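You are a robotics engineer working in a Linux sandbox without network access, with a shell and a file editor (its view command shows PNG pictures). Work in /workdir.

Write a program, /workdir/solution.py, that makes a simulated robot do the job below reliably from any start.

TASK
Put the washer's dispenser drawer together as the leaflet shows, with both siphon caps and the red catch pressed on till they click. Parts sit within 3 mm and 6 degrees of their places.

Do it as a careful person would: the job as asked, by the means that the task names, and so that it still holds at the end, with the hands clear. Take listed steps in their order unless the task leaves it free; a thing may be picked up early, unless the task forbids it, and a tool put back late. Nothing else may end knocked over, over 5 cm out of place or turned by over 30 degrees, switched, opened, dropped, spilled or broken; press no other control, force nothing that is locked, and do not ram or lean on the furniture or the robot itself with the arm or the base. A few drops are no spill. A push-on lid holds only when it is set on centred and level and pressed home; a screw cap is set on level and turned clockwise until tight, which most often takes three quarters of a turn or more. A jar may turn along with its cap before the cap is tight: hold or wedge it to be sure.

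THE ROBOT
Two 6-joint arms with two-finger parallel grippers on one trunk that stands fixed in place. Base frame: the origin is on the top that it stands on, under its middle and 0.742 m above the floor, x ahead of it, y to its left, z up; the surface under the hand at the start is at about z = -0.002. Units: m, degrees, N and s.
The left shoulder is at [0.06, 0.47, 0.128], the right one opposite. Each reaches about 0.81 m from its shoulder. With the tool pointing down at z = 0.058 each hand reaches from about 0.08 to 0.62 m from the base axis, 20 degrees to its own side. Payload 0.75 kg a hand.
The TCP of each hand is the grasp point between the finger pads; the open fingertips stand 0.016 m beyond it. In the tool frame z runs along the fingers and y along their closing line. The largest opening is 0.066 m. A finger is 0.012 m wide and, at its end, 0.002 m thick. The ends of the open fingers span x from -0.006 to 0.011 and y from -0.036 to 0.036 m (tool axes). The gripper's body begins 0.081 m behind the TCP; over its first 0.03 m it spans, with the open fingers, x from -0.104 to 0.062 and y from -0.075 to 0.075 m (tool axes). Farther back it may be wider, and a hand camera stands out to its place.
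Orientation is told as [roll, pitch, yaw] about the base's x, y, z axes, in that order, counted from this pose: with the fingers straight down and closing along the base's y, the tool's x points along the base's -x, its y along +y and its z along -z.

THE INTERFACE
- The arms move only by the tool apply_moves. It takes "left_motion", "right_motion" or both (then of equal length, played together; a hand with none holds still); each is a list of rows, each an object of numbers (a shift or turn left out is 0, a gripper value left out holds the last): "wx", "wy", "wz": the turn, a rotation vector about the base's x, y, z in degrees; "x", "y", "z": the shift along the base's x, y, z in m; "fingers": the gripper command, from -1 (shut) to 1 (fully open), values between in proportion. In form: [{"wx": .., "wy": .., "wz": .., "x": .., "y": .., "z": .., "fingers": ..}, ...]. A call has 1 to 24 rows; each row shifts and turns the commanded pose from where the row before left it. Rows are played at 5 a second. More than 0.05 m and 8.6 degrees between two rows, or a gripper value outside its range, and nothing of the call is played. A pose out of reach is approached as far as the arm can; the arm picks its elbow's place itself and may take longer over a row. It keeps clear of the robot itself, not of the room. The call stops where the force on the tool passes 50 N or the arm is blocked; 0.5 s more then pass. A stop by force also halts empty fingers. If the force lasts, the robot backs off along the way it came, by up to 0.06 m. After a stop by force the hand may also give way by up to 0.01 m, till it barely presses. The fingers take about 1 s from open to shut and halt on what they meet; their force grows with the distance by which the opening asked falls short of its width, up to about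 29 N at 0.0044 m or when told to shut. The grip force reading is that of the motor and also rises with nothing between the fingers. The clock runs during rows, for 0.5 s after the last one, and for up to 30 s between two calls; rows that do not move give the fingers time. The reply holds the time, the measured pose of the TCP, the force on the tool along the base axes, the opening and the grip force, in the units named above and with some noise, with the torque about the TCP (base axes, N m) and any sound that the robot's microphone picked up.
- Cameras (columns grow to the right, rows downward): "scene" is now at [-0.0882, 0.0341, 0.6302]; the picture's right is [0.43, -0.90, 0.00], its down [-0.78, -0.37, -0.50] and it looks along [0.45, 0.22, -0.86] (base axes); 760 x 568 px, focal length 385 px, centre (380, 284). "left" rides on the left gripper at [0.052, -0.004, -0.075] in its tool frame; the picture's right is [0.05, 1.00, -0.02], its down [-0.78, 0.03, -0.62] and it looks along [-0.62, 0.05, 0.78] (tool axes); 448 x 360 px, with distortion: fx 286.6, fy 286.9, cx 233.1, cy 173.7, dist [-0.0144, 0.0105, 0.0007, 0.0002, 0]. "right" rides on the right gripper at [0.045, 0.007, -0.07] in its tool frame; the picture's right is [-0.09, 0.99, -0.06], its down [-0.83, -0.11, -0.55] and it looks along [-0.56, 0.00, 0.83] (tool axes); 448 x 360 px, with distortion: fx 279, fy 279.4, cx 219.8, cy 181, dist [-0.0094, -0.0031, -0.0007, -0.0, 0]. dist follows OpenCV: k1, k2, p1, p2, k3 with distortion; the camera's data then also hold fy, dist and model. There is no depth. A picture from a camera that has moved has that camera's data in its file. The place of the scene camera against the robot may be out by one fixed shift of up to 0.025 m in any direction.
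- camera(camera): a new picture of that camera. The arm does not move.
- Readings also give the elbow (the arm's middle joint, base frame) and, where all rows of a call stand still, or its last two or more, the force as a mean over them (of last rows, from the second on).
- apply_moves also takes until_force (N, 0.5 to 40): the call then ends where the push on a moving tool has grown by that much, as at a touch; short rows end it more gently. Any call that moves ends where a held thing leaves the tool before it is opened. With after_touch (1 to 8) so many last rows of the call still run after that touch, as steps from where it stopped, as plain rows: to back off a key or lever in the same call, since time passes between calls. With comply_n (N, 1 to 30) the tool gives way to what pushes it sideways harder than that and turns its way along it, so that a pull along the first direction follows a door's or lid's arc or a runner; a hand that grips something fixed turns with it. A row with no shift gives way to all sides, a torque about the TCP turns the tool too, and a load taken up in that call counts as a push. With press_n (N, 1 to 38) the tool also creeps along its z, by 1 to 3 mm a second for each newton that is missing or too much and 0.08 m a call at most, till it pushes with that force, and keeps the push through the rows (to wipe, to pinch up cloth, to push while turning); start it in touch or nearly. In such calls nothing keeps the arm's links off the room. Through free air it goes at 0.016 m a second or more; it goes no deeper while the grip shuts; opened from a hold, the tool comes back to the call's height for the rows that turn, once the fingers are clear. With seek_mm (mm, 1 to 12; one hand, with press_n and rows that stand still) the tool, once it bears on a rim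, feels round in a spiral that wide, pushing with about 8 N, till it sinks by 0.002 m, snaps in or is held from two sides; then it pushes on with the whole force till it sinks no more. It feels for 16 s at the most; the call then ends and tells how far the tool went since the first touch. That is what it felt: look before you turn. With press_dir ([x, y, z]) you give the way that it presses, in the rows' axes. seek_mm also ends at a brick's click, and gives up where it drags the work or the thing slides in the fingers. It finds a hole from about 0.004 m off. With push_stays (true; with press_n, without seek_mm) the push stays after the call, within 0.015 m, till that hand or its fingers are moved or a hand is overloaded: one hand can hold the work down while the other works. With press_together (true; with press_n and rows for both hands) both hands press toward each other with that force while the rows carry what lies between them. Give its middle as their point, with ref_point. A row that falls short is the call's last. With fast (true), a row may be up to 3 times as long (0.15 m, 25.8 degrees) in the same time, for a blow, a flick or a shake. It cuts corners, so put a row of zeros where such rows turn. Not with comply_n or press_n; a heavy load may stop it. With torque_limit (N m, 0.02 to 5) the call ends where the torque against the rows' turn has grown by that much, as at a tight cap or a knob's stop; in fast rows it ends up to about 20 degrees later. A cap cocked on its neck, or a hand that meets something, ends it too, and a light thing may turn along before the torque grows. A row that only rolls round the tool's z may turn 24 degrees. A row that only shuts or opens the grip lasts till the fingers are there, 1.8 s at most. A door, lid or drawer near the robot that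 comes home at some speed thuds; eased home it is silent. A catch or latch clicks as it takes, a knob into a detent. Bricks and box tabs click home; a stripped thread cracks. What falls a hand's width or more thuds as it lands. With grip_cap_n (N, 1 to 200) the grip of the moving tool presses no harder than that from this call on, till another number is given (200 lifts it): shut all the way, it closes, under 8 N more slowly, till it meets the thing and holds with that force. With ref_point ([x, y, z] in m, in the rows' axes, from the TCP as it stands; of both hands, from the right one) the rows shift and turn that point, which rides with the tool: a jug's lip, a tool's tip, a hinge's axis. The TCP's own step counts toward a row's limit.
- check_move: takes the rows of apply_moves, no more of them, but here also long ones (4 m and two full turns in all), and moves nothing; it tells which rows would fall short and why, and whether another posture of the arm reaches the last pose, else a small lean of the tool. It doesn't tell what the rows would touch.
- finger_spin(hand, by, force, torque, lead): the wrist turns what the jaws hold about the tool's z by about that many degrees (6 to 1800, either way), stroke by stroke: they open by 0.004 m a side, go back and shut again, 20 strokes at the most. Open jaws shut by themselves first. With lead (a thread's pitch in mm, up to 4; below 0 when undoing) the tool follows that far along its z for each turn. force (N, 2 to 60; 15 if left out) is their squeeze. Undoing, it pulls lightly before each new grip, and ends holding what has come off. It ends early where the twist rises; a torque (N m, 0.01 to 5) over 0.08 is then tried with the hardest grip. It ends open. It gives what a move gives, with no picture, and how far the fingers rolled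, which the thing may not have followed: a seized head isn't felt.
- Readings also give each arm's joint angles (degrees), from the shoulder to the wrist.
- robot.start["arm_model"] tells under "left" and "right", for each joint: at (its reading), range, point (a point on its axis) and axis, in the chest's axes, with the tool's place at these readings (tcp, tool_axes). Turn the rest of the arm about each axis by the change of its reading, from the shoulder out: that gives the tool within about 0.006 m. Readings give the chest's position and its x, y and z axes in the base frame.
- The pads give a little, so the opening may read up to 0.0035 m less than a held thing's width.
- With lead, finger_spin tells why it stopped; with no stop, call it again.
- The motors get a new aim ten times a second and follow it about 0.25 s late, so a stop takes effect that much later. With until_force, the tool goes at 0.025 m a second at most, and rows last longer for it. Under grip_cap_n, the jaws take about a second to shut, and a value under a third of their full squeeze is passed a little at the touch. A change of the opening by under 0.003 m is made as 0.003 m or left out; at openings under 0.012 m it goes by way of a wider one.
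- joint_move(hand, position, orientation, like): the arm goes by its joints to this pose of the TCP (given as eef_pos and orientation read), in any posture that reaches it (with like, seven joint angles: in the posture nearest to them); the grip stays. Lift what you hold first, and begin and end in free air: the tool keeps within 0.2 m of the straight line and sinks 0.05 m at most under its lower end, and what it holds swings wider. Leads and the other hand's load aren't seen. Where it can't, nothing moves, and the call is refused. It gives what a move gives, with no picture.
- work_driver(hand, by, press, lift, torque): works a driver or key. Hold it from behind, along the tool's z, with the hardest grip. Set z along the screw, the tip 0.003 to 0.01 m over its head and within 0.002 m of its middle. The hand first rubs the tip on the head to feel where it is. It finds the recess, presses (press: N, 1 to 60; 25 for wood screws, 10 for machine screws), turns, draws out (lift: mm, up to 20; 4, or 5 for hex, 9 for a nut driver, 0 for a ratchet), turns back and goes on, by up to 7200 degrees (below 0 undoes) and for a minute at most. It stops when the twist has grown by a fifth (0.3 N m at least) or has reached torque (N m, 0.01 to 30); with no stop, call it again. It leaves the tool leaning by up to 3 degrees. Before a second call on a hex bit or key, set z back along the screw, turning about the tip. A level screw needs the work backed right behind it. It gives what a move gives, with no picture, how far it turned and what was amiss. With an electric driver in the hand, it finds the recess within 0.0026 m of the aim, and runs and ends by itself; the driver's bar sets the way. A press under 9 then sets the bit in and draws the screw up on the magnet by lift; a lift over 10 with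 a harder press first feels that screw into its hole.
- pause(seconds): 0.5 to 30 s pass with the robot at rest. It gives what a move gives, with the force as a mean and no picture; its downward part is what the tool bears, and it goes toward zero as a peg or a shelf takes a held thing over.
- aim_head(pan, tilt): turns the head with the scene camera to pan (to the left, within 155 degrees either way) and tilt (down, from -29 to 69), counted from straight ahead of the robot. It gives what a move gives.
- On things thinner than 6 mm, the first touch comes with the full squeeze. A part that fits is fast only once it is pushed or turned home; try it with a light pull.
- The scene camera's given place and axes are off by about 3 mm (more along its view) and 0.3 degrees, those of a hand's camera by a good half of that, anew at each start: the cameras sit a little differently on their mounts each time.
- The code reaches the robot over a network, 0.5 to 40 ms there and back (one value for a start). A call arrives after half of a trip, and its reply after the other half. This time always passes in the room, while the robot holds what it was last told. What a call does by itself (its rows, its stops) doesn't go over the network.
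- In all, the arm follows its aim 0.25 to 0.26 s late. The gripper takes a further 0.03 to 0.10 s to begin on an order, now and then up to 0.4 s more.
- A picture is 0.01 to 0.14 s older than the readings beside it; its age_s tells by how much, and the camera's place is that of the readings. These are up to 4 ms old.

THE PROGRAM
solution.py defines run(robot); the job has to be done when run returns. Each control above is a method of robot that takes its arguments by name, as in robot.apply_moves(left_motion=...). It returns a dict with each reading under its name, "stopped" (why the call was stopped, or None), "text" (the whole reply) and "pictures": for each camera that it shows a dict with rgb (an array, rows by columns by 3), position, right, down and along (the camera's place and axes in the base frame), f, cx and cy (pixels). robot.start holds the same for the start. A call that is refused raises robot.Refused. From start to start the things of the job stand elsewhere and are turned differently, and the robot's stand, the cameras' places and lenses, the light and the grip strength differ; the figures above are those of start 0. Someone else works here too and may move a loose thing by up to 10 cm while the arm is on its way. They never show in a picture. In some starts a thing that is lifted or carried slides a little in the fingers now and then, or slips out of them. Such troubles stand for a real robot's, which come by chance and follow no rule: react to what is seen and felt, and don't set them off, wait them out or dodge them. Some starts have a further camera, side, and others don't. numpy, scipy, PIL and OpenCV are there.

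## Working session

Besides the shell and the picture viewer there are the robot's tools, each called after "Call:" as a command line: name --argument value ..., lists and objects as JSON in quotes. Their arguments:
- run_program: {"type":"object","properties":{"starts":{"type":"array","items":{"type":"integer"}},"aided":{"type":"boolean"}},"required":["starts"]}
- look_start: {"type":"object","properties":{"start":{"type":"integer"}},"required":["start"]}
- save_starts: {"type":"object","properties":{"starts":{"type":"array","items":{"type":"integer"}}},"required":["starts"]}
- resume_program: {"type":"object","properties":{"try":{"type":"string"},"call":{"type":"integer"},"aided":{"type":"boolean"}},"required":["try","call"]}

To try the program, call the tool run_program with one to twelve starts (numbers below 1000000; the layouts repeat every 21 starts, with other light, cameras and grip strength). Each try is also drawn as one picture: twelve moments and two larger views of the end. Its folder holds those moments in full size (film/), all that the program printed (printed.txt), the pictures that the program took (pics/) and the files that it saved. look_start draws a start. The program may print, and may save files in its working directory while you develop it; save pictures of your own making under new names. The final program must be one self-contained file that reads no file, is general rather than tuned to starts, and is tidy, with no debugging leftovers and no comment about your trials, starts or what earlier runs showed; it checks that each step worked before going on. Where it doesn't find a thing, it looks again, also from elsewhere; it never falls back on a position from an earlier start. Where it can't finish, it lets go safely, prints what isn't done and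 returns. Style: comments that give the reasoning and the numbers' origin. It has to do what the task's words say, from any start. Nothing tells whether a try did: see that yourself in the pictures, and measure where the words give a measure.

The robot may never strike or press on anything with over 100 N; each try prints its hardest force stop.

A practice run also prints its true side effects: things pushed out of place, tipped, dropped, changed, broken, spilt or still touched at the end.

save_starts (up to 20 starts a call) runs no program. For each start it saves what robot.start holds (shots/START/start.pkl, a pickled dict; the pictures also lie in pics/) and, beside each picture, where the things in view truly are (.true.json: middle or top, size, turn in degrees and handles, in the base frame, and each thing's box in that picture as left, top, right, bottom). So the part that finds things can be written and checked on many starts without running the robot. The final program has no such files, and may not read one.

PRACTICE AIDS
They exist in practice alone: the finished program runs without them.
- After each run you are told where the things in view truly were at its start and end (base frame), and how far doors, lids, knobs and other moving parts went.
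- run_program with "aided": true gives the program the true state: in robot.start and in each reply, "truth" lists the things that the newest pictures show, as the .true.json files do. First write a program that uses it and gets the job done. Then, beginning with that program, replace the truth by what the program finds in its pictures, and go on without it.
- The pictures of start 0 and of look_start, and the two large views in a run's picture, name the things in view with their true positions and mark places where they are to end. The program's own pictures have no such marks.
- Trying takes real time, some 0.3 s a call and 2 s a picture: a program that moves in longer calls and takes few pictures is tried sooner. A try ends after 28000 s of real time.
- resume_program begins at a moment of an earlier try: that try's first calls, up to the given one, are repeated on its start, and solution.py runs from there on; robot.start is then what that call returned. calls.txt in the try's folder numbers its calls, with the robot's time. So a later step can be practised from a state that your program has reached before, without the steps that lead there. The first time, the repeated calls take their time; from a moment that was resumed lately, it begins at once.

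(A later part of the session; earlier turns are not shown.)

View /workdir/tmp/ov0.png

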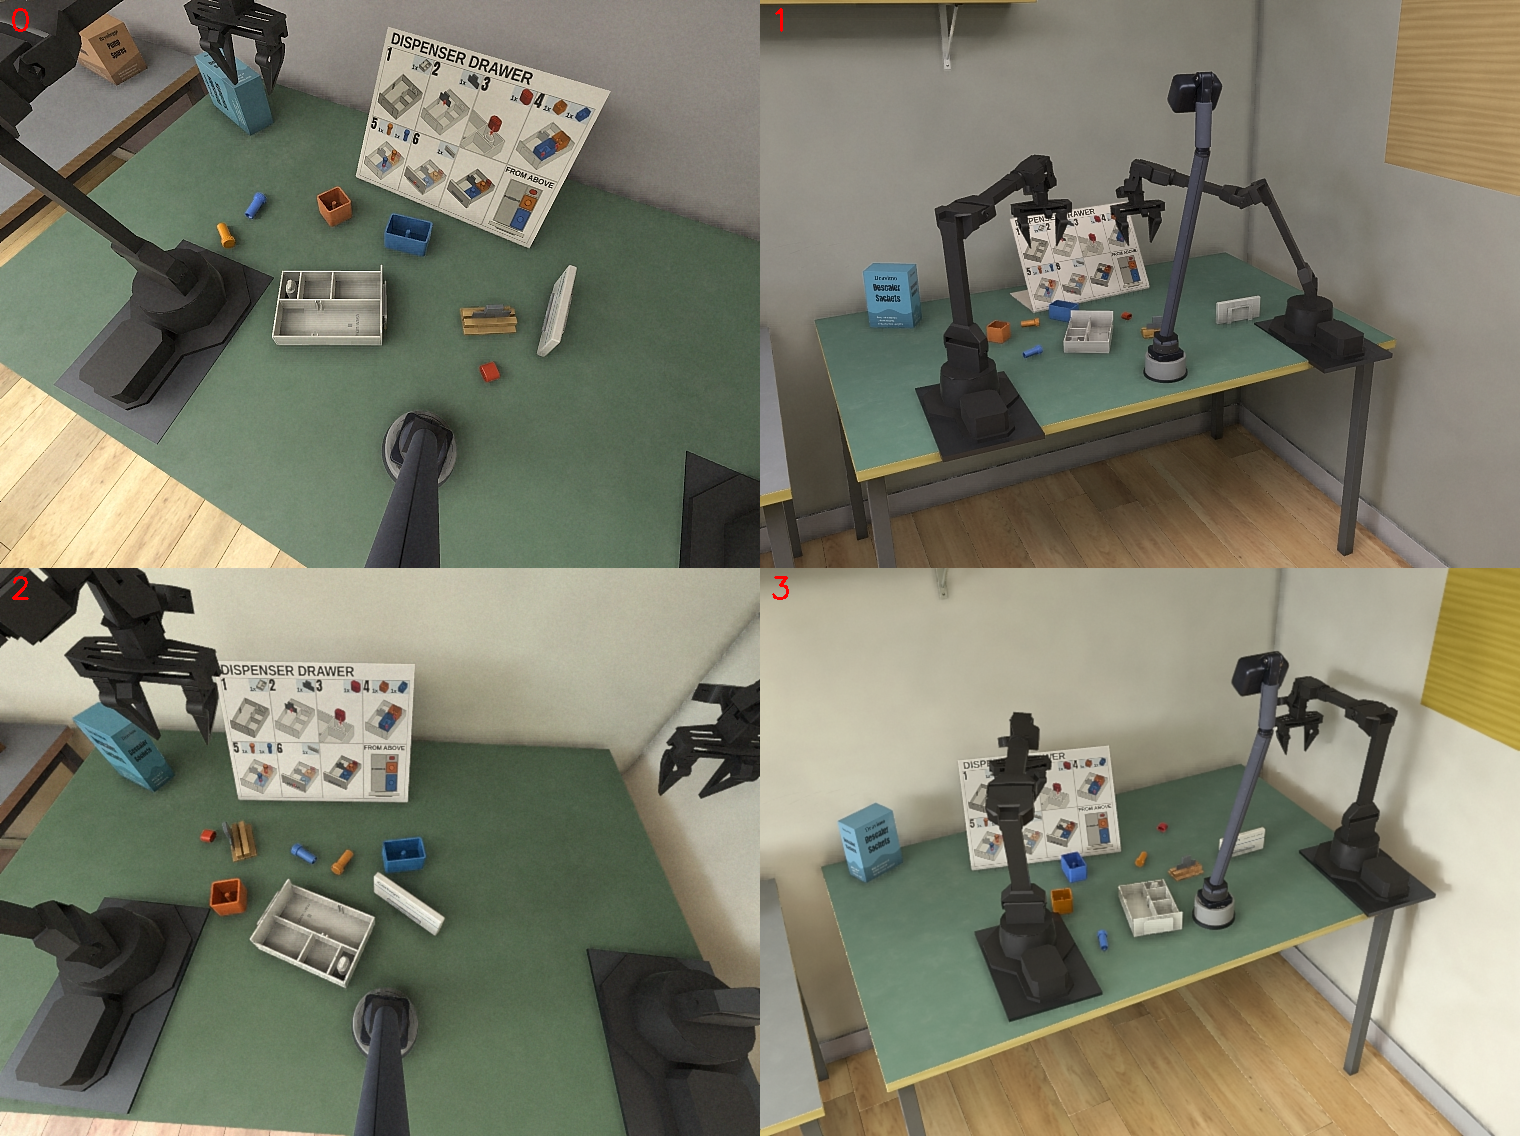

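View /workdir/tmp/ov1.png

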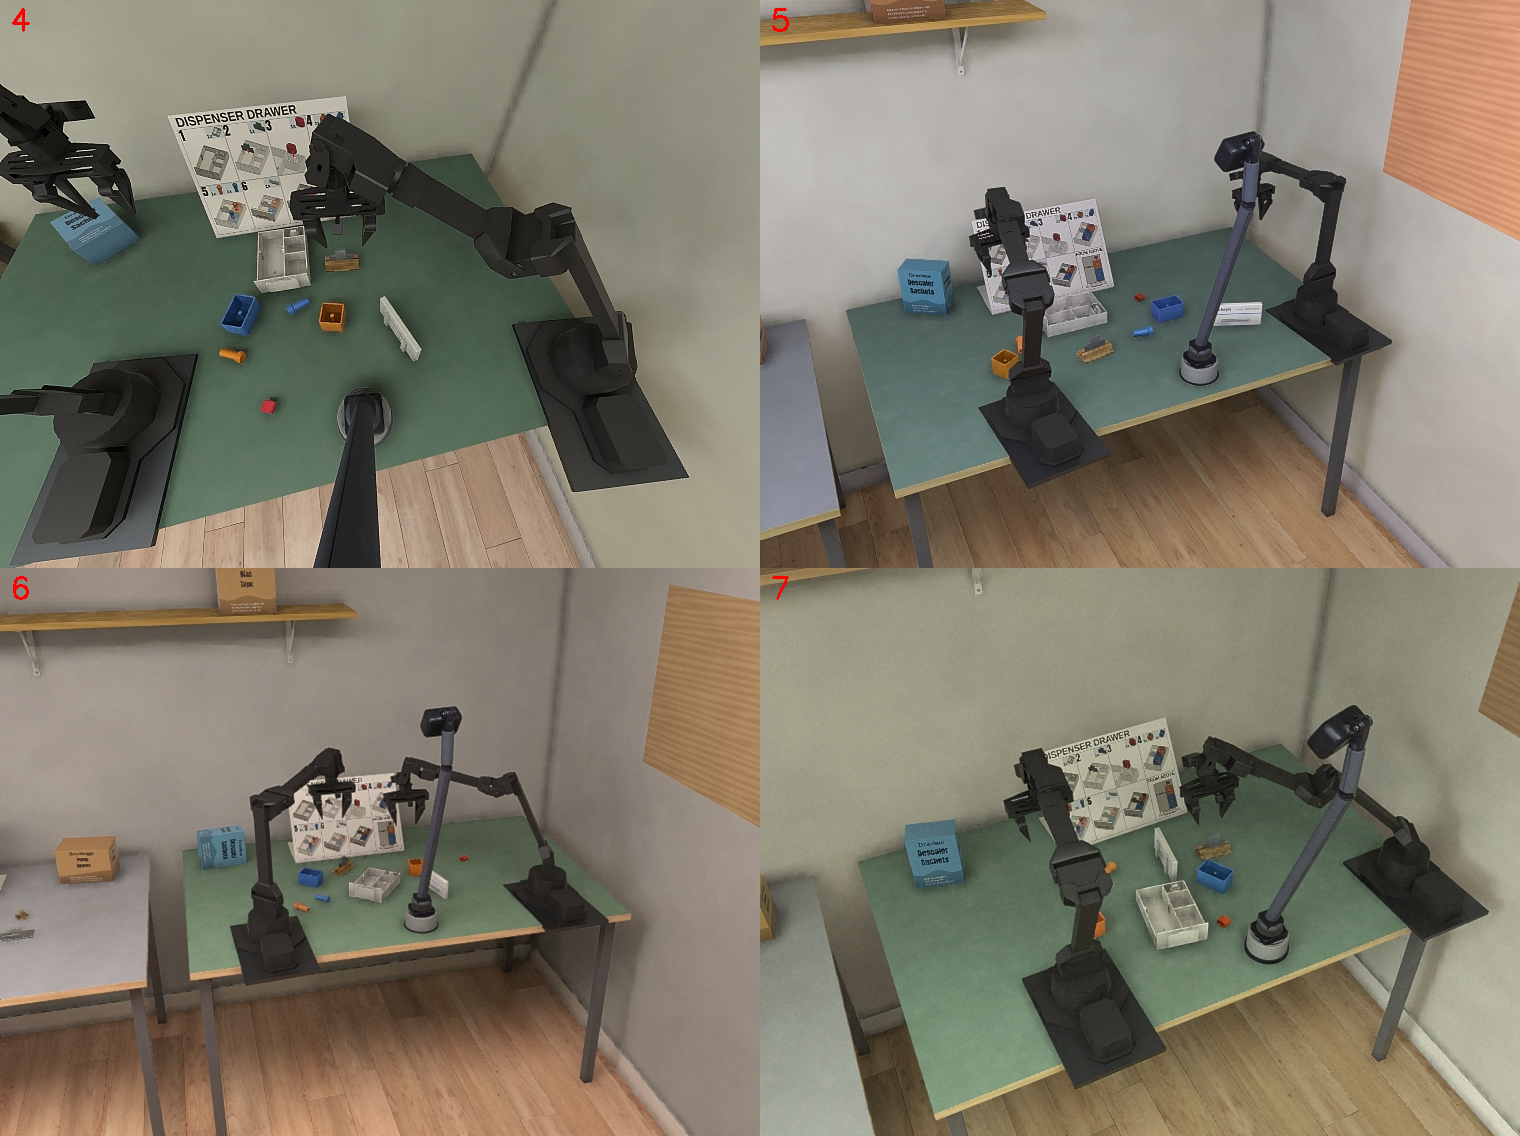

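View /workdir/tmp/ov2.png

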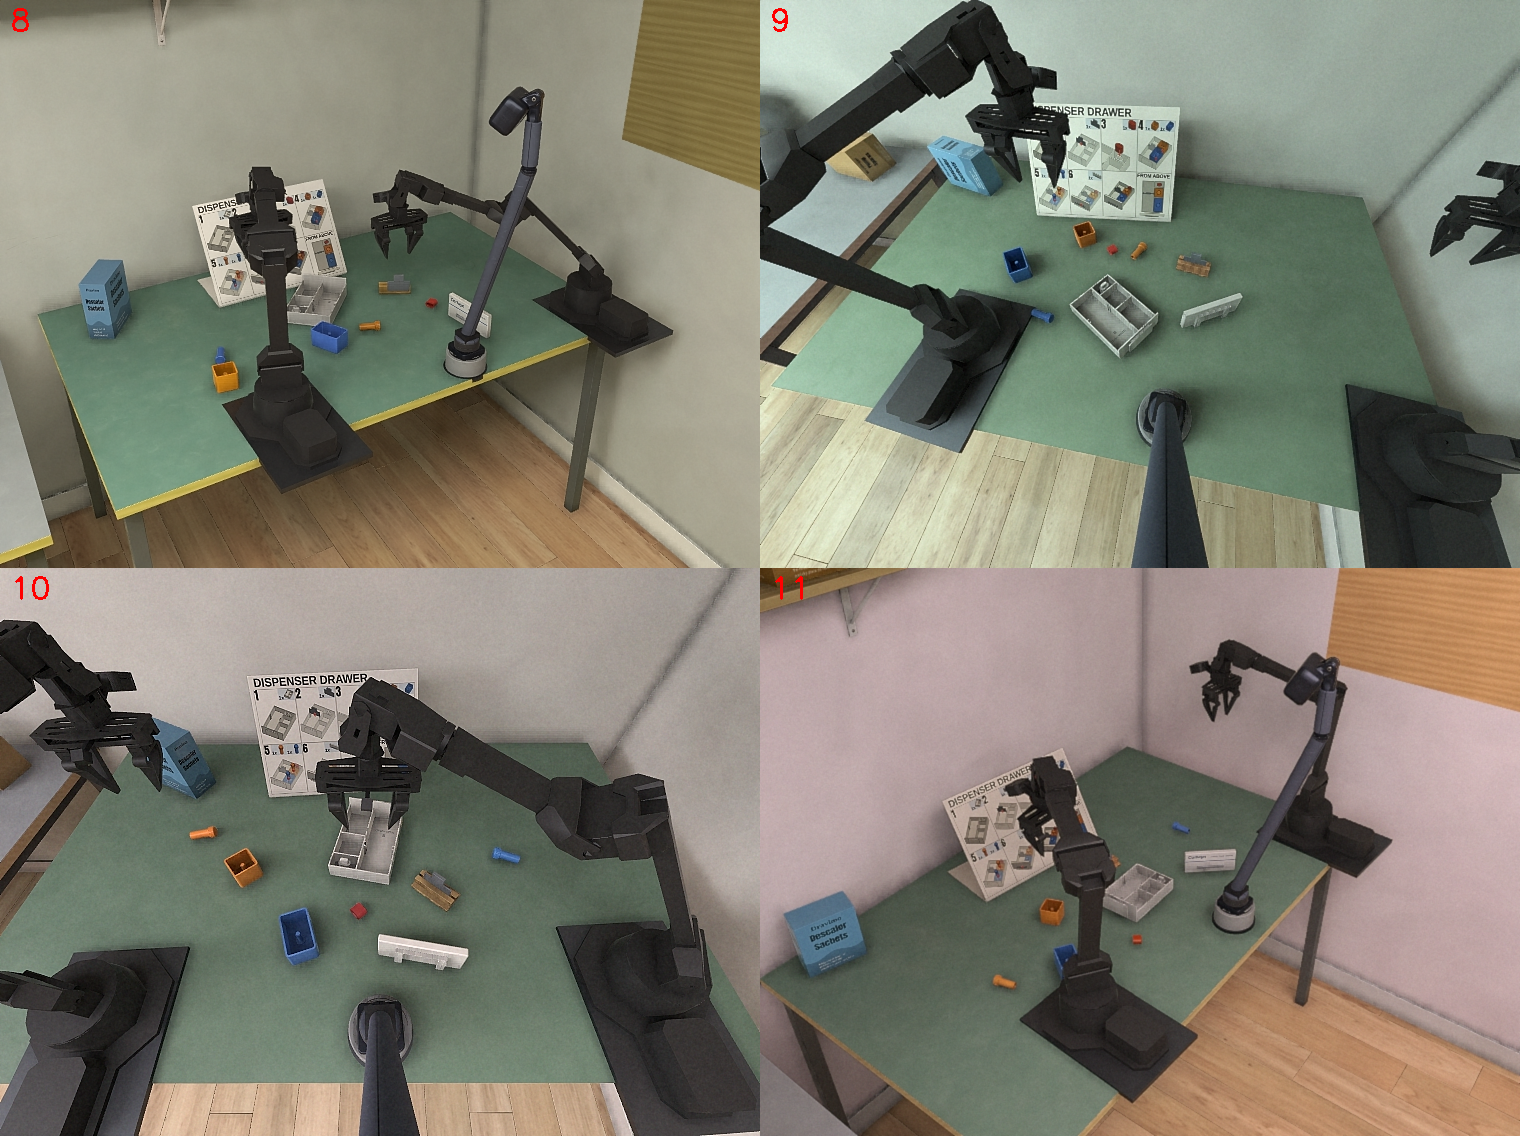

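View /workdir/tmp/ov3.png

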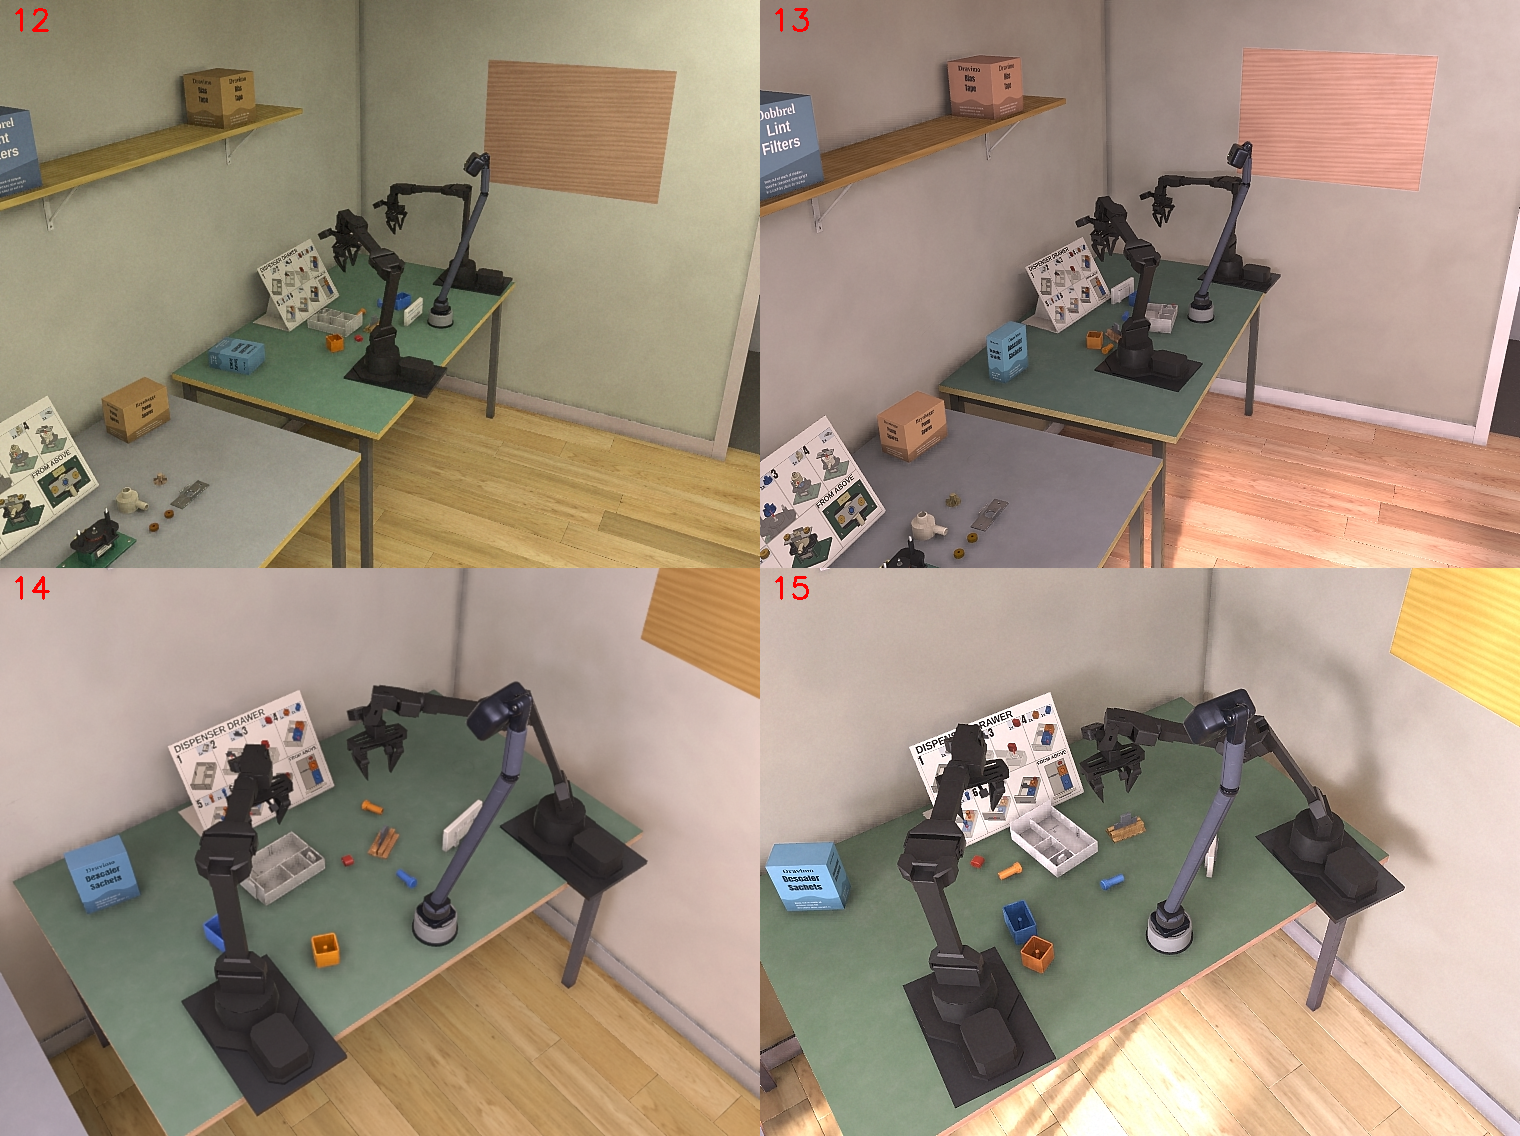

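View /workdir/tmp/ov4.png

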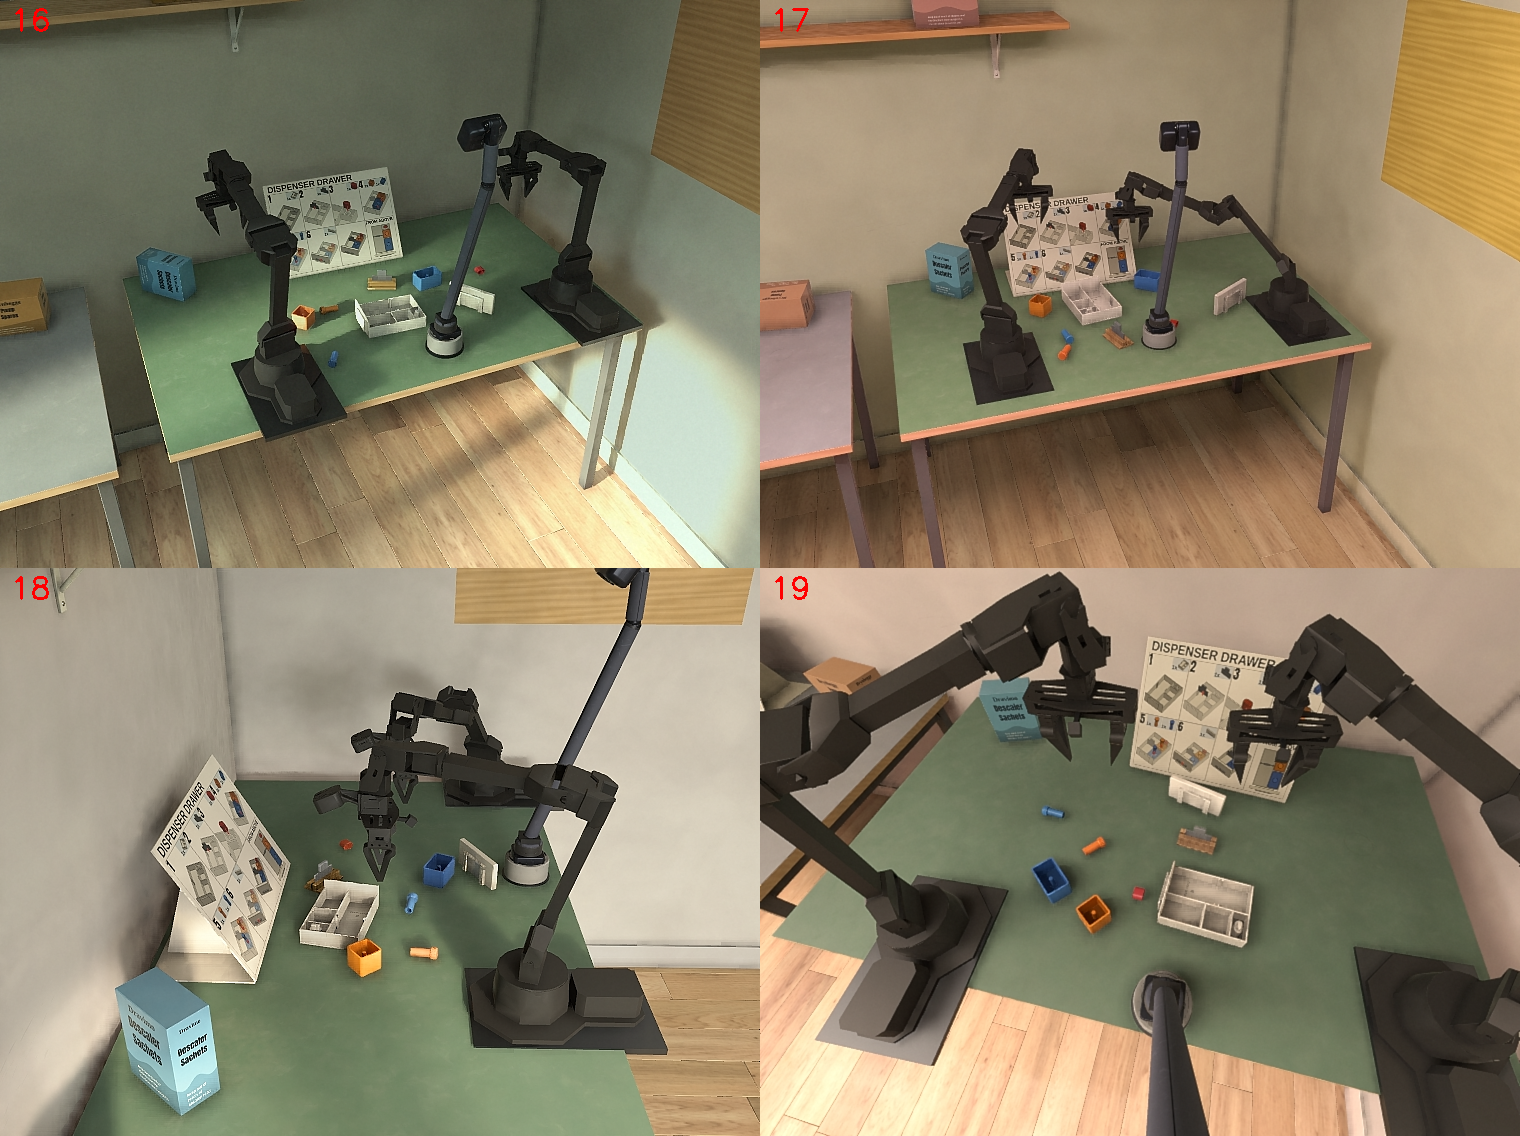

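Call:
save_starts --starts '[20,21,22,23,24,25,26,27,28,29,30,31,32,33,34,35,36,37,38,39]'

```text
shots/20: start.pkl, pics/000_scene.true.json, pics/000_right.true.json, pics/000_left.true.json, pics/000_side.true.json
shots/21: start.pkl, pics/000_scene.true.json, pics/000_right.true.json, pics/000_left.true.json, pics/000_side.true.json
shots/22: start.pkl, pics/000_scene.true.json, pics/000_right.true.json, pics/000_left.true.json, pics/000_side.true.json
shots/23: start.pkl, pics/000_scene.true.json, pics/000_right.true.json, pics/000_left.true.json, pics/000_side.true.json
shots/24: start.pkl, pics/000_scene.true.json, pics/000_right.true.json, pics/000_left.true.json, pics/000_side.true.json
shots/25: start.pkl, pics/000_scene.true.json, pics/000_right.true.json, pics/000_left.true.json, pics/000_side.true.json
shots/26: start.pkl, pics/000_scene.true.json, pics/000_right.true.json, pics/000_left.true.json
shots/27: start.pkl, pics/000_scene.true.json, pics/000_right.true.json, pics/000_left.true.json
shots/28: start.pkl, pics/000_scene.true.json, pics/000_right.true.json, pics/000_left.true.json
shots/29: start.pkl, pics/000_scene.true.json, pics/000_right.true.json, pics/000_left.true.json, pics/000_side.true.json
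shots/30: start.pkl, pics/000_scene.true.json, pics/000_right.true.json, pics/000_left.true.json
shots/31: start.pkl, pics/000_scene.true.json, pics/000_right.true.json, pics/000_left.true.json, pics/000_side.true.json
shots/32: start.pkl, pics/000_scene.true.json, pics/000_right.true.json, pics/000_left.true.json
shots/33: start.pkl, pics/000_scene.true.json, pics/000_right.true.json, pics/000_left.true.json, pics/000_side.true.json
shots/34: start.pkl, pics/000_scene.true.json, pics/000_right.true.json, pics/000_left.true.json
shots/35: start.pkl, pics/000_scene.true.json, pics/000_right.true.json, pics/000_left.true.json, pics/000_side.true.json
shots/36: start.pkl, pics/000_scene.true.json, pics/000_right.true.json, pics/000_left.true.json, pics/000_side.true.json
shots/37: start.pkl, pics/000_scene.true.json, pics/000_right.true.json, pics/000_left.true.json
shots/38: start.pkl, pics/000_scene.true.json, pics/000_right.true.json, pics/000_left.true.json, pics/000_side.true.json
shots/39: start.pkl, pics/000_scene.true.json, pics/000_right.true.json, pics/000_left.true.json, pics/000_side.true.json
```

```bash
cd /workdir; cat > tmp/truth.py <<'E'
import json,glob
def truth(s):
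    T={}
    for f in glob.glob(f'/workdir/shots/{s}/pics/*.true.json'):
        for t in json.load(open(f))['things']: T[t['name']]=t
    return T
E
python - <<'E'
import sys; sys.path.insert(0,'/workdir/tmp')
from truth import *
N=['dispenser drawer','softener insert','bleach insert','liquid gate','fascia panel','softener siphon cap','bleach siphon cap','release catch','slotted block','dispenser drawer leaflet']
print([n[:14] for n in N])
for s in list(range(21))+[21,22,23,24]:
    T=truth(s)
    print(s, T['dispenser drawer']['size'][1], T['dispenser drawer']['foot_top_z'][0], '|'.join('%4d %4d %4d%s'%(T[n]['centre'][0]*1000,T[n]['centre'][1]*1000,T[n]['yaw'],'' if T[n]['tilt'] in(0,86) or n=='release catch' and T[n]['tilt']==90 else ' T%d'%T[n]['tilt']) if n in T else ' '*14 for n in N))
for s in range(40):
    T=truth(s)
    print(s,[T[n]['tilt'] if n in T else None for n in N],T['dispenser drawer']['size'][1], end=';')
E
python -c "import matplotlib; print(matplotlib.__version__)"; pip list 2>/dev/null | head -50; which gcc g++ cc
```

```text
['dispenser draw', 'softener inser', 'bleach insert', 'liquid gate', 'fascia panel', 'softener sipho', 'bleach siphon ', 'release catch', 'slotted block', 'dispenser draw']
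0 0.189 -0.002  152  225   25| 350  165 -172| 355  329  147| 249  -31  117| 299 -131 -179| 297  489 -176| 208  500   54| 158  -60 -137|              | 542  132  -95
1 0.173 -0.005  267   98   64| 438  110  -50| 372  321   44| 220  -83   77| 212 -337   89| 235  269  105| 420  218   77| 357  -51  117| 220  -83 -103| 625   -9  -83
2 0.187 -0.007  139  144  164| 322   -7 -166| 188  323  106| 328  369   29| 208  -21 -122| 309  204 -117| 300  120  -23| 333  428  174| 329  350 -154| 560  205  -85
3 0.18 -0.01   77  145  -99| 322  264  -91| 183  345  169| 203  -20   95| 231 -209  -87|   9  298  166| 302   70  -38| 437  -56   42|              | 504  297 -100
4 0.183 -0.009  405  186  -84| 247  269 -105| 219   59   81| 388   34   89| 172  -89   25| 265  144  -62| 156  282   69|  40  192   72| 388   34  -91| 630  188  -83
5 0.199 -0.002  434  186  174| 297  -82  175| 279  455  116| 229  203  -85| 152 -233 -117| 243   37   74| 362  375  160| 422  -59   10| 229  203   95|              
6 0.174 -0.003  272   70 -131| 382  267  141| 351 -108 -100| 450  134  133| 201 -125 -167| 246  260   41| 203  339 -142| 392 -311 -148| 450  134  -47| 640   75  -92
7 0.193 -0.01  189  167 -100| 258   -4  -61| 245  363    3| 374  -67   82| 388   80   -9| 449  368   -3| 420  240  124| 116   53   20| 374  -67  -98| 647  118  -88
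8 0.19 -0.001  447  187   47| 260  245  -63| 234  541  -10| 401  -57 -119| 148 -122 -173| 348  511  -23| 270  118   62| 289  -97   29| 421  -55 -119| 679  217  -91
9 0.181 -0.008  193  163  -29| 267  457  -49| 414  322  130| 397    2   86| 253  -58  125| 150  334   82| 404  160  159| 392  234   49|              | 602  319  -79
10 0.197 -0.008  399    5   75| 169  146  106| 333  280 -144| 266 -134   46| 121  -81   77| 341 -307 -112| 449  403   97| 223   32   40| 266 -134 -134| 669   68  -88
11 0.173 -0.007  246   91 -176| 196  397   61| 354  292 -156| 396   50   84| 169 -129 -135| 342 -228 -173| 271  527 -160| 134  220  -47| 396   50  -96| 602  153  -95
12 0.193 -0.008  386  205  -95| 217  -85  159| 301  382  142| 233  160   82| 117   15  -94| 304  -61  -63| 335   75   86| 245  283 -130| 233  160  -98|              
13 0.192 -0.007  138  118 -164| 285   -9  173| 262  411 -161| 220  314  -28| 372  -27   84| 270  143  -70| 198  424  -88|              | 220  314  152| 520  182  -93
14 0.195 -0.007  375  205 -174| 262  417  101|  83  255   67| 299  -71  122| 204 -260  104| 161  -40    3| 423 -127 -154| 301   43  -10| 299  -71  -58| 653  104  -87
15 0.194 -0.002  400  106  104| 186  289   86|  83  293  123| 352  -80   89| 168 -227  -38| 204   39  -85| 358  243   92| 430  300 -139| 352  -80  -91| 609  154  -84
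16 0.186 -0.008  181   90  175| 313 -103    4| 270  329   40| 368   31 -115| 146 -169   33|  66  313  -31| 297  239  -91| 308 -293   91|              |              
17 0.2 -0.002  265  147   97| 339  -79  140| 282  313 -133|  40  120   17| 126 -293  120|  95  267    4|   9  293  -31|  65  -70  139|  40  120 -163| 507  159  -91
18 0.178 -0.003  416  211  -12| 203   23  156| 361  359  -52| 466   48   57| 115    7  -62| 269  146   80| 245  324  -11| 425 -124 -144| 466   48 -123| 658  191  -91
19 0.181 -0.007  202  -62  173| 198  267  -45| 139  158  139| 369  -36  -98| 485  -20   70| 390  330  -96| 307  203  134| 206   78  174| 369  -36  -99| 660  -56  -99
20 0.201 -0.008  226  100  107| 462  161   86| 445  285  129| 351  -54   76| 183 -110    3| 332  317  175| 420   93   12| 284  235  -39| 351  -54 -104| 638  127  -87
21 0.189 -0.002  152  225   25| 350  165 -172| 355  329  147| 249  -31  117| 299 -131 -179| 297  489 -176| 208  500   54| 158  -60 -137|              | 542  132  -95
22 0.173 -0.005  267   98   64| 438  110  -50| 372  321   44| 220  -83   77| 212 -337   89| 235  269  105| 420  218   77| 357  -51  117| 220  -83 -103| 625   -9  -83
23 0.187 -0.007  139  144  164| 322   -7 -166| 188  323  106| 328  369   29| 208  -21 -122| 309  204 -117| 300  119  -23| 333  428  174| 329  350 -154| 560  205  -85
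24 0.18 -0.01   77  145  -99| 322  264  -91| 183  345  169| 203  -20   95| 231 -209  -87|   9  298  166| 302   70  -38| 437  -56   42|              | 504  297 -100
0 [0, 0, 0, 0, 0, 86, 86, 90, None, 0] 0.189;1 [0, 0, 0, 0, 0, 86, 86, 90, 0, 0] 0.173;2 [0, 0, 0, 0, 0, 86, 86, 90, 0, 0] 0.187;3 [0, 0, 0, 0, 0, 86, 86, 90, None, 0] 0.18;4 [0, 0, 0, 0, 0, 86, 86, 90, 0, 0] 0.183;5 [0, 0, 0, 0, 0, 86, 86, 90, 0, None] 0.199;6 [0, 0, 0, 0, 0, 86, 86, 90, 0, 0] 0.174;7 [0, 0, 0, 0, 0, 86, 86, 90, 0, 0] 0.193;8 [0, 0, 0, 0, 0, 86, 86, 90, 0, 0] 0.19;9 [0, 0, 0, 0, 0, 86, 86, 90, None, 0] 0.181;10 [0, 0, 0, 0, 0, 86, 86, 90, 0, 0] 0.197;11 [0, 0, 0, 0, 0, 86, 86, 90, 0, 0] 0.173;12 [0, 0, 0, 0, 0, 86, 86, 90, 0, None] 0.193;13 [0, 0, 0, 0, 0, 86, 86, None, 0, 0] 0.192;14 [0, 0, 0, 0, 0, 86, 86, 90, 0, 0] 0.195;15 [0, 0, 0, 0, 0, 86, 86, 90, 0, 0] 0.194;16 [0, 0, 0, 0, 0, 86, 86, 90, None, None] 0.186;17 [0, 0, 0, 0, 0, 86, 86, 90, 0, 0] 0.2;18 [0, 0, 0, 0, 0, 86, 86, 90, 0, 0] 0.178;19 [0, 0, 0, 0, 0, 86, 86, 90, 0, 0] 0.181;20 [0, 0, 0, 0, 0, 86, 86, 90, 0, 0] 0.201;21 [0, 0, 0, 0, 0, 86, 86, 90, None, 0] 0.189;22 [0, 0, 0, 0, 0, 86, 86, 90, 0, 0] 0.173;23 [0, 0, 0, 0, 0, 86, 86, 90, 0, 0] 0.187;24 [0, 0, 0, 0, 0, 86, 86, 90, None, 0] 0.18;25 [0, 0, 0, 0, 0, 86, 86, 90, 0, 0] 0.183;26 [0, 0, 0, 0, 0, 86, 86, 90, 0, None] 0.199;27 [0, 0, 0, 0, 0, 86, 86, 90, 0, 0] 0.174;28 [0, 0, 0, 0, 0, 86, 86, 90, None, None] 0.193;29 [0, 0, 0, 0, 0, 86, 86, 90, None, None] 0.19;30 [0, 0, 0, 0, 0, 86, 86, 90, 0, 0] 0.181;31 [0, 0, 0, 0, 0, 86, 86, 90, 0, 0] 0.197;32 [0, 0, 0, 0, 0, 86, 86, 90, None, 0] 0.173;33 [0, 0, 0, 0, 0, 86, 86, 90, 0, 0] 0.193;34 [0, 0, 0, 0, 0, 86, 86, 90, 0, 0] 0.192;35 [0, 0, 0, 0, 0, 86, 86, 90, 0, 0] 0.195;36 [0, 0, 0, 0, 0, 86, 86, 90, 0, 0] 0.194;37 [0, 0, 0, 0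, 0, 86, 86, 90, 0, 0] 0.186;38 [0, 0, 0, 0, 0, 86, 86, 90, None, 0] 0.2;39 [0, 0, 0, 0, 0, 86, 86, 90, None, 0] 0.178;Traceback (most recent call last):
  File "<string>", line 1, in <module>
    import matplotlib; print(matplotlib.__version__)
    ^^^^^^^^^^^^^^^^^
ModuleNotFoundError: No module named 'matplotlib'
which: no gcc in (/usr/local/sbin:/usr/local/bin:/usr/sbin:/usr/bin:/sbin:/bin)
which: no g++ in (/usr/local/sbin:/usr/local/bin:/usr/sbin:/usr/bin:/sbin:/bin)
which: no cc in (/usr/local/sbin:/usr/local/bin:/usr/sbin:/usr/bin:/sbin:/bin)
```

```bash
cd /workdir; cat > solution.py <<'E'
import numpy as np, pickle, time
from scipy.spatial.transform import Rotation as Rot
R0=np.diag([-1.,1,-1])
def ori2R(o): return Rot.from_euler('xyz',o,degrees=True).as_matrix()@R0
def R2ori(R): return Rot.from_matrix(R@R0).as_euler('xyz',degrees=True)
LOG=[]
def run(robot):
    st=robot.start
    print(st.keys())
    T={t['name']:t for t in st['truth']} if isinstance(st['truth'],list) else st['truth']
    print(st['truth'])
    cam={}
    for h in('left','right'):
        R=ori2R(st[h+'_orientation']);p=np.array(st[h+'_eef_pos']);c=st['pictures'][h]
        cam[h]=(R.T@(c['position']-p),R.T@c['along'])
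    def call(name,**k):
        t=time.time()
        try: r=getattr(robot,name)(**k)
        except robot.Refused as e:
            print('REFUSED',name,k,e); return None
        print(name,{a:b for a,b in k.items() if 'motion' not in a},'%.2fs'%(time.time()-t),list(r.get('pictures',{}).keys()) if r.get('pictures') else None,r.get('stopped'),r.get('t'),r.get('left_eef_pos'),r.get('left_orientation'),r.get('left_force'))
        LOG.append((name,k,r))
        return r
    def look(h,target,dist,ori):
        R=ori2R(ori)
        p=np.array(target)-R@cam[h][1]*dist-R@cam[h][0]
        r=call('joint_move',hand=h,position=[float(x) for x in p],orientation=list(ori))
        if r: call('camera',camera=h)
    r=call('apply_moves',left_motion=[{'z':0.01}])
    print(r['text'])
    r=call('apply_moves',left_motion=[{'z':0.0}])
    r=call('apply_moves',left_motion=[{'z':-0.01}])
    r=call('apply_moves',left_motion=[{'x':-0.02}]*3)
    r=call('camera',camera='left'); print(r['text'])
    r=call('check_move',left_motion=[{'x':0.5}]); print(r['text'])
    L=np.array(T['dispenser drawer leaflet']['centre'])
    for dy in (0.13,0.04,-0.04,-0.13):
        for dz,dx in ((0.04,0.03),(-0.06,-0.04)):
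            look('left',L+[dx,dy,dz],0.2,(0,-15,0))
    D=np.array(T['dispenser drawer']['centre'])
    for yaw in (0,-60,-120,-170,60):
        look('left',D,0.25,(0,0,yaw))
    for n in ('softener insert','bleach insert','softener siphon cap','release catch'):
        for yaw in (0,-90,-170):
            look('left',T[n]['centre'],0.19,(0,0,yaw))
    call('joint_move',hand='left',position=[0.3,0.45,0.25],orientation=[0,0,0])
    for n in ('liquid gate','fascia panel'):
        for yaw in (0,90,170,-80):
            look('right',T[n]['centre'],0.19,(0,0,yaw))
    pickle.dump(LOG,open('log.pkl','wb'))
E
```

```text
(no output)
```

Call:
run_program --starts '[20]' --aided true

```text
start 20: the program ran to its end; ended at 66 s after 67 calls; force stops 0; side effects: none; picture: runs/004_start20/film.png
truly, at the start (base frame, m): dispenser drawer middle [0.226, 0.1, 0.022], turned 107.0 degrees; softener insert middle [0.462, 0.161, 0.017], turned 86.0 degrees; bleach insert middle [0.445, 0.285, 0.017], turned 129.0 degrees; liquid gate middle [0.351, -0.054, 0.026], turned 76.0 degrees; fascia panel middle [0.183, -0.11, 0.029], turned 3.0 degrees; softener siphon cap middle [0.332, 0.317, 0.003], turned 175.0 degrees; bleach siphon cap middle [0.42, 0.093, 0.003], turned 12.0 degrees; release catch middle [0.284, 0.235, 0.002], turned -39.0 degrees; slotted block middle [0.351, -0.054, 0.003], turned -104.0 degrees; dispenser drawer leaflet middle [0.638, 0.127, 0.13], turned -87.0 degrees; descaler sachets box middle [0.62, 0.718, 0.071], turned -96.0 degrees
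truly, at the end (base frame, m): dispenser drawer middle [0.226, 0.1, 0.022], turned 107.0 degrees; softener insert middle [0.462, 0.161, 0.017], turned 86.0 degrees; bleach insert middle [0.445, 0.285, 0.017], turned 129.0 degrees; liquid gate middle [0.351, -0.054, 0.026], turned 76.0 degrees; fascia panel middle [0.183, -0.11, 0.029], turned 3.0 degrees; softener siphon cap middle [0.332, 0.317, 0.003], turned 175.0 degrees; bleach siphon cap middle [0.42, 0.093, 0.003], turned 12.0 degrees; release catch middle [0.284, 0.235, 0.002], turned -39.0 degrees; slotted block middle [0.351, -0.054, 0.003], turned -104.0 degrees
0.9]
camera {'camera': 'left'} 0.31s ['left'] None None None None None
joint_move {'hand': 'left', 'position': [0.3, 0.45, 0.25], 'orientation': [0, 0, 0]} 1.19s None None 46.0 [0.2993, 0.4498, 0.2418] [0.1, 1.6, -0.2] [-0.5, 0.0, -4.0]
joint_move {'hand': 'right', 'position': [0.28650241909247814, -0.052772357047455046, 0.10404978497637735], 'orientation': [0, 0, 0]} 0.94s None None 47.7 [0.2992, 0.4498, 0.2419] [0.1, 1.7, -0.2] [-0.4, -0.4, -3.6]
camera {'camera': 'right'} 0.34s ['right'] None None None None None
joint_move {'hand': 'right', 'position': [0.349772357047455, -0.11849758090752184, 0.10404978497637735], 'orientation': [0, 0, 90]} 0.98s None None 49.7 [0.2992, 0.4498, 0.2419] [0.1, 1.7, -0.2] [1.3, -0.7, -3.8]
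camera {'camera': 'right'} 0.35s ['right'] None None None None None
joint_move {'hand': 'right', 'position': [0.41430453976672454, -0.06640887968611361, 0.10404978497637735], 'orientation': [0, 0, 170]} 1.07s None None 51.5 [0.2992, 0.4498, 0.2419] [0.1, 1.7, -0.2] [-0.8, 0.6, -4.3]
camera {'camera': 'right'} 0.47s ['right'] None None None None None
joint_move {'hand': 'right', 'position': [0.3410091049090805, 0.009730895689794732, 0.10404978497637733], 'orientation': [0, 0, -80]} 1.93s None None 55.6 [0.2992, 0.4498, 0.2419] [0.1, 1.7, -0.2] [-0.2, -0.6, -4.8]
camera {'camera': 'right'} 0.34s ['right'] None None None None None
joint_move {'hand': 'right', 'position': [0.11850241909247816, -0.10877235704745504, 0.10704978497637735], 'orientation': [0, 0, 0]} 1.03s None None 57.6 [0.2992, 0.4498, 0.2419] [0.1, 1.7, -0.2] [-0.9, 1.2, -4.1]
camera {'camera': 'right'} 0.42s ['right'] None None None None None
joint_move {'hand': 'right', 'position': [0.18177235704745504, -0.17449758090752182, 0.10704978497637735], 'orientation': [0, 0, 90]} 0.91s None None 59.7 [0.2992, 0.4498, 0.2419] [0.1, 1.7, -0.2] [0.0, 0.7, -4.3]
camera {'camera': 'right'} 0.33s ['right'] None None None None None
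joint_move {'hand': 'right', 'position': [0.2463045397667246, -0.12240887968611361, 0.10704978497637735], 'orientation': [0, 0, 170]} 0.86s None None 61.5 [0.2992, 0.4498, 0.2419] [0.1, 1.7, -0.2] [-0.5, 0.3, -3.4]
camera {'camera': 'right'} 0.33s ['right'] None None None None None
joint_move {'hand': 'right', 'position': [0.1730091049090805, -0.04626910431020527, 0.10704978497637734], 'orientation': [0, 0, -80]} 1.95s None None 65.6 [0.2992, 0.4498, 0.2419] [0.1, 1.7, -0.2] [0.0, -0.4, -3.9]
camera {'camera': 'right'} 0.45s ['right'] None None None None None
```

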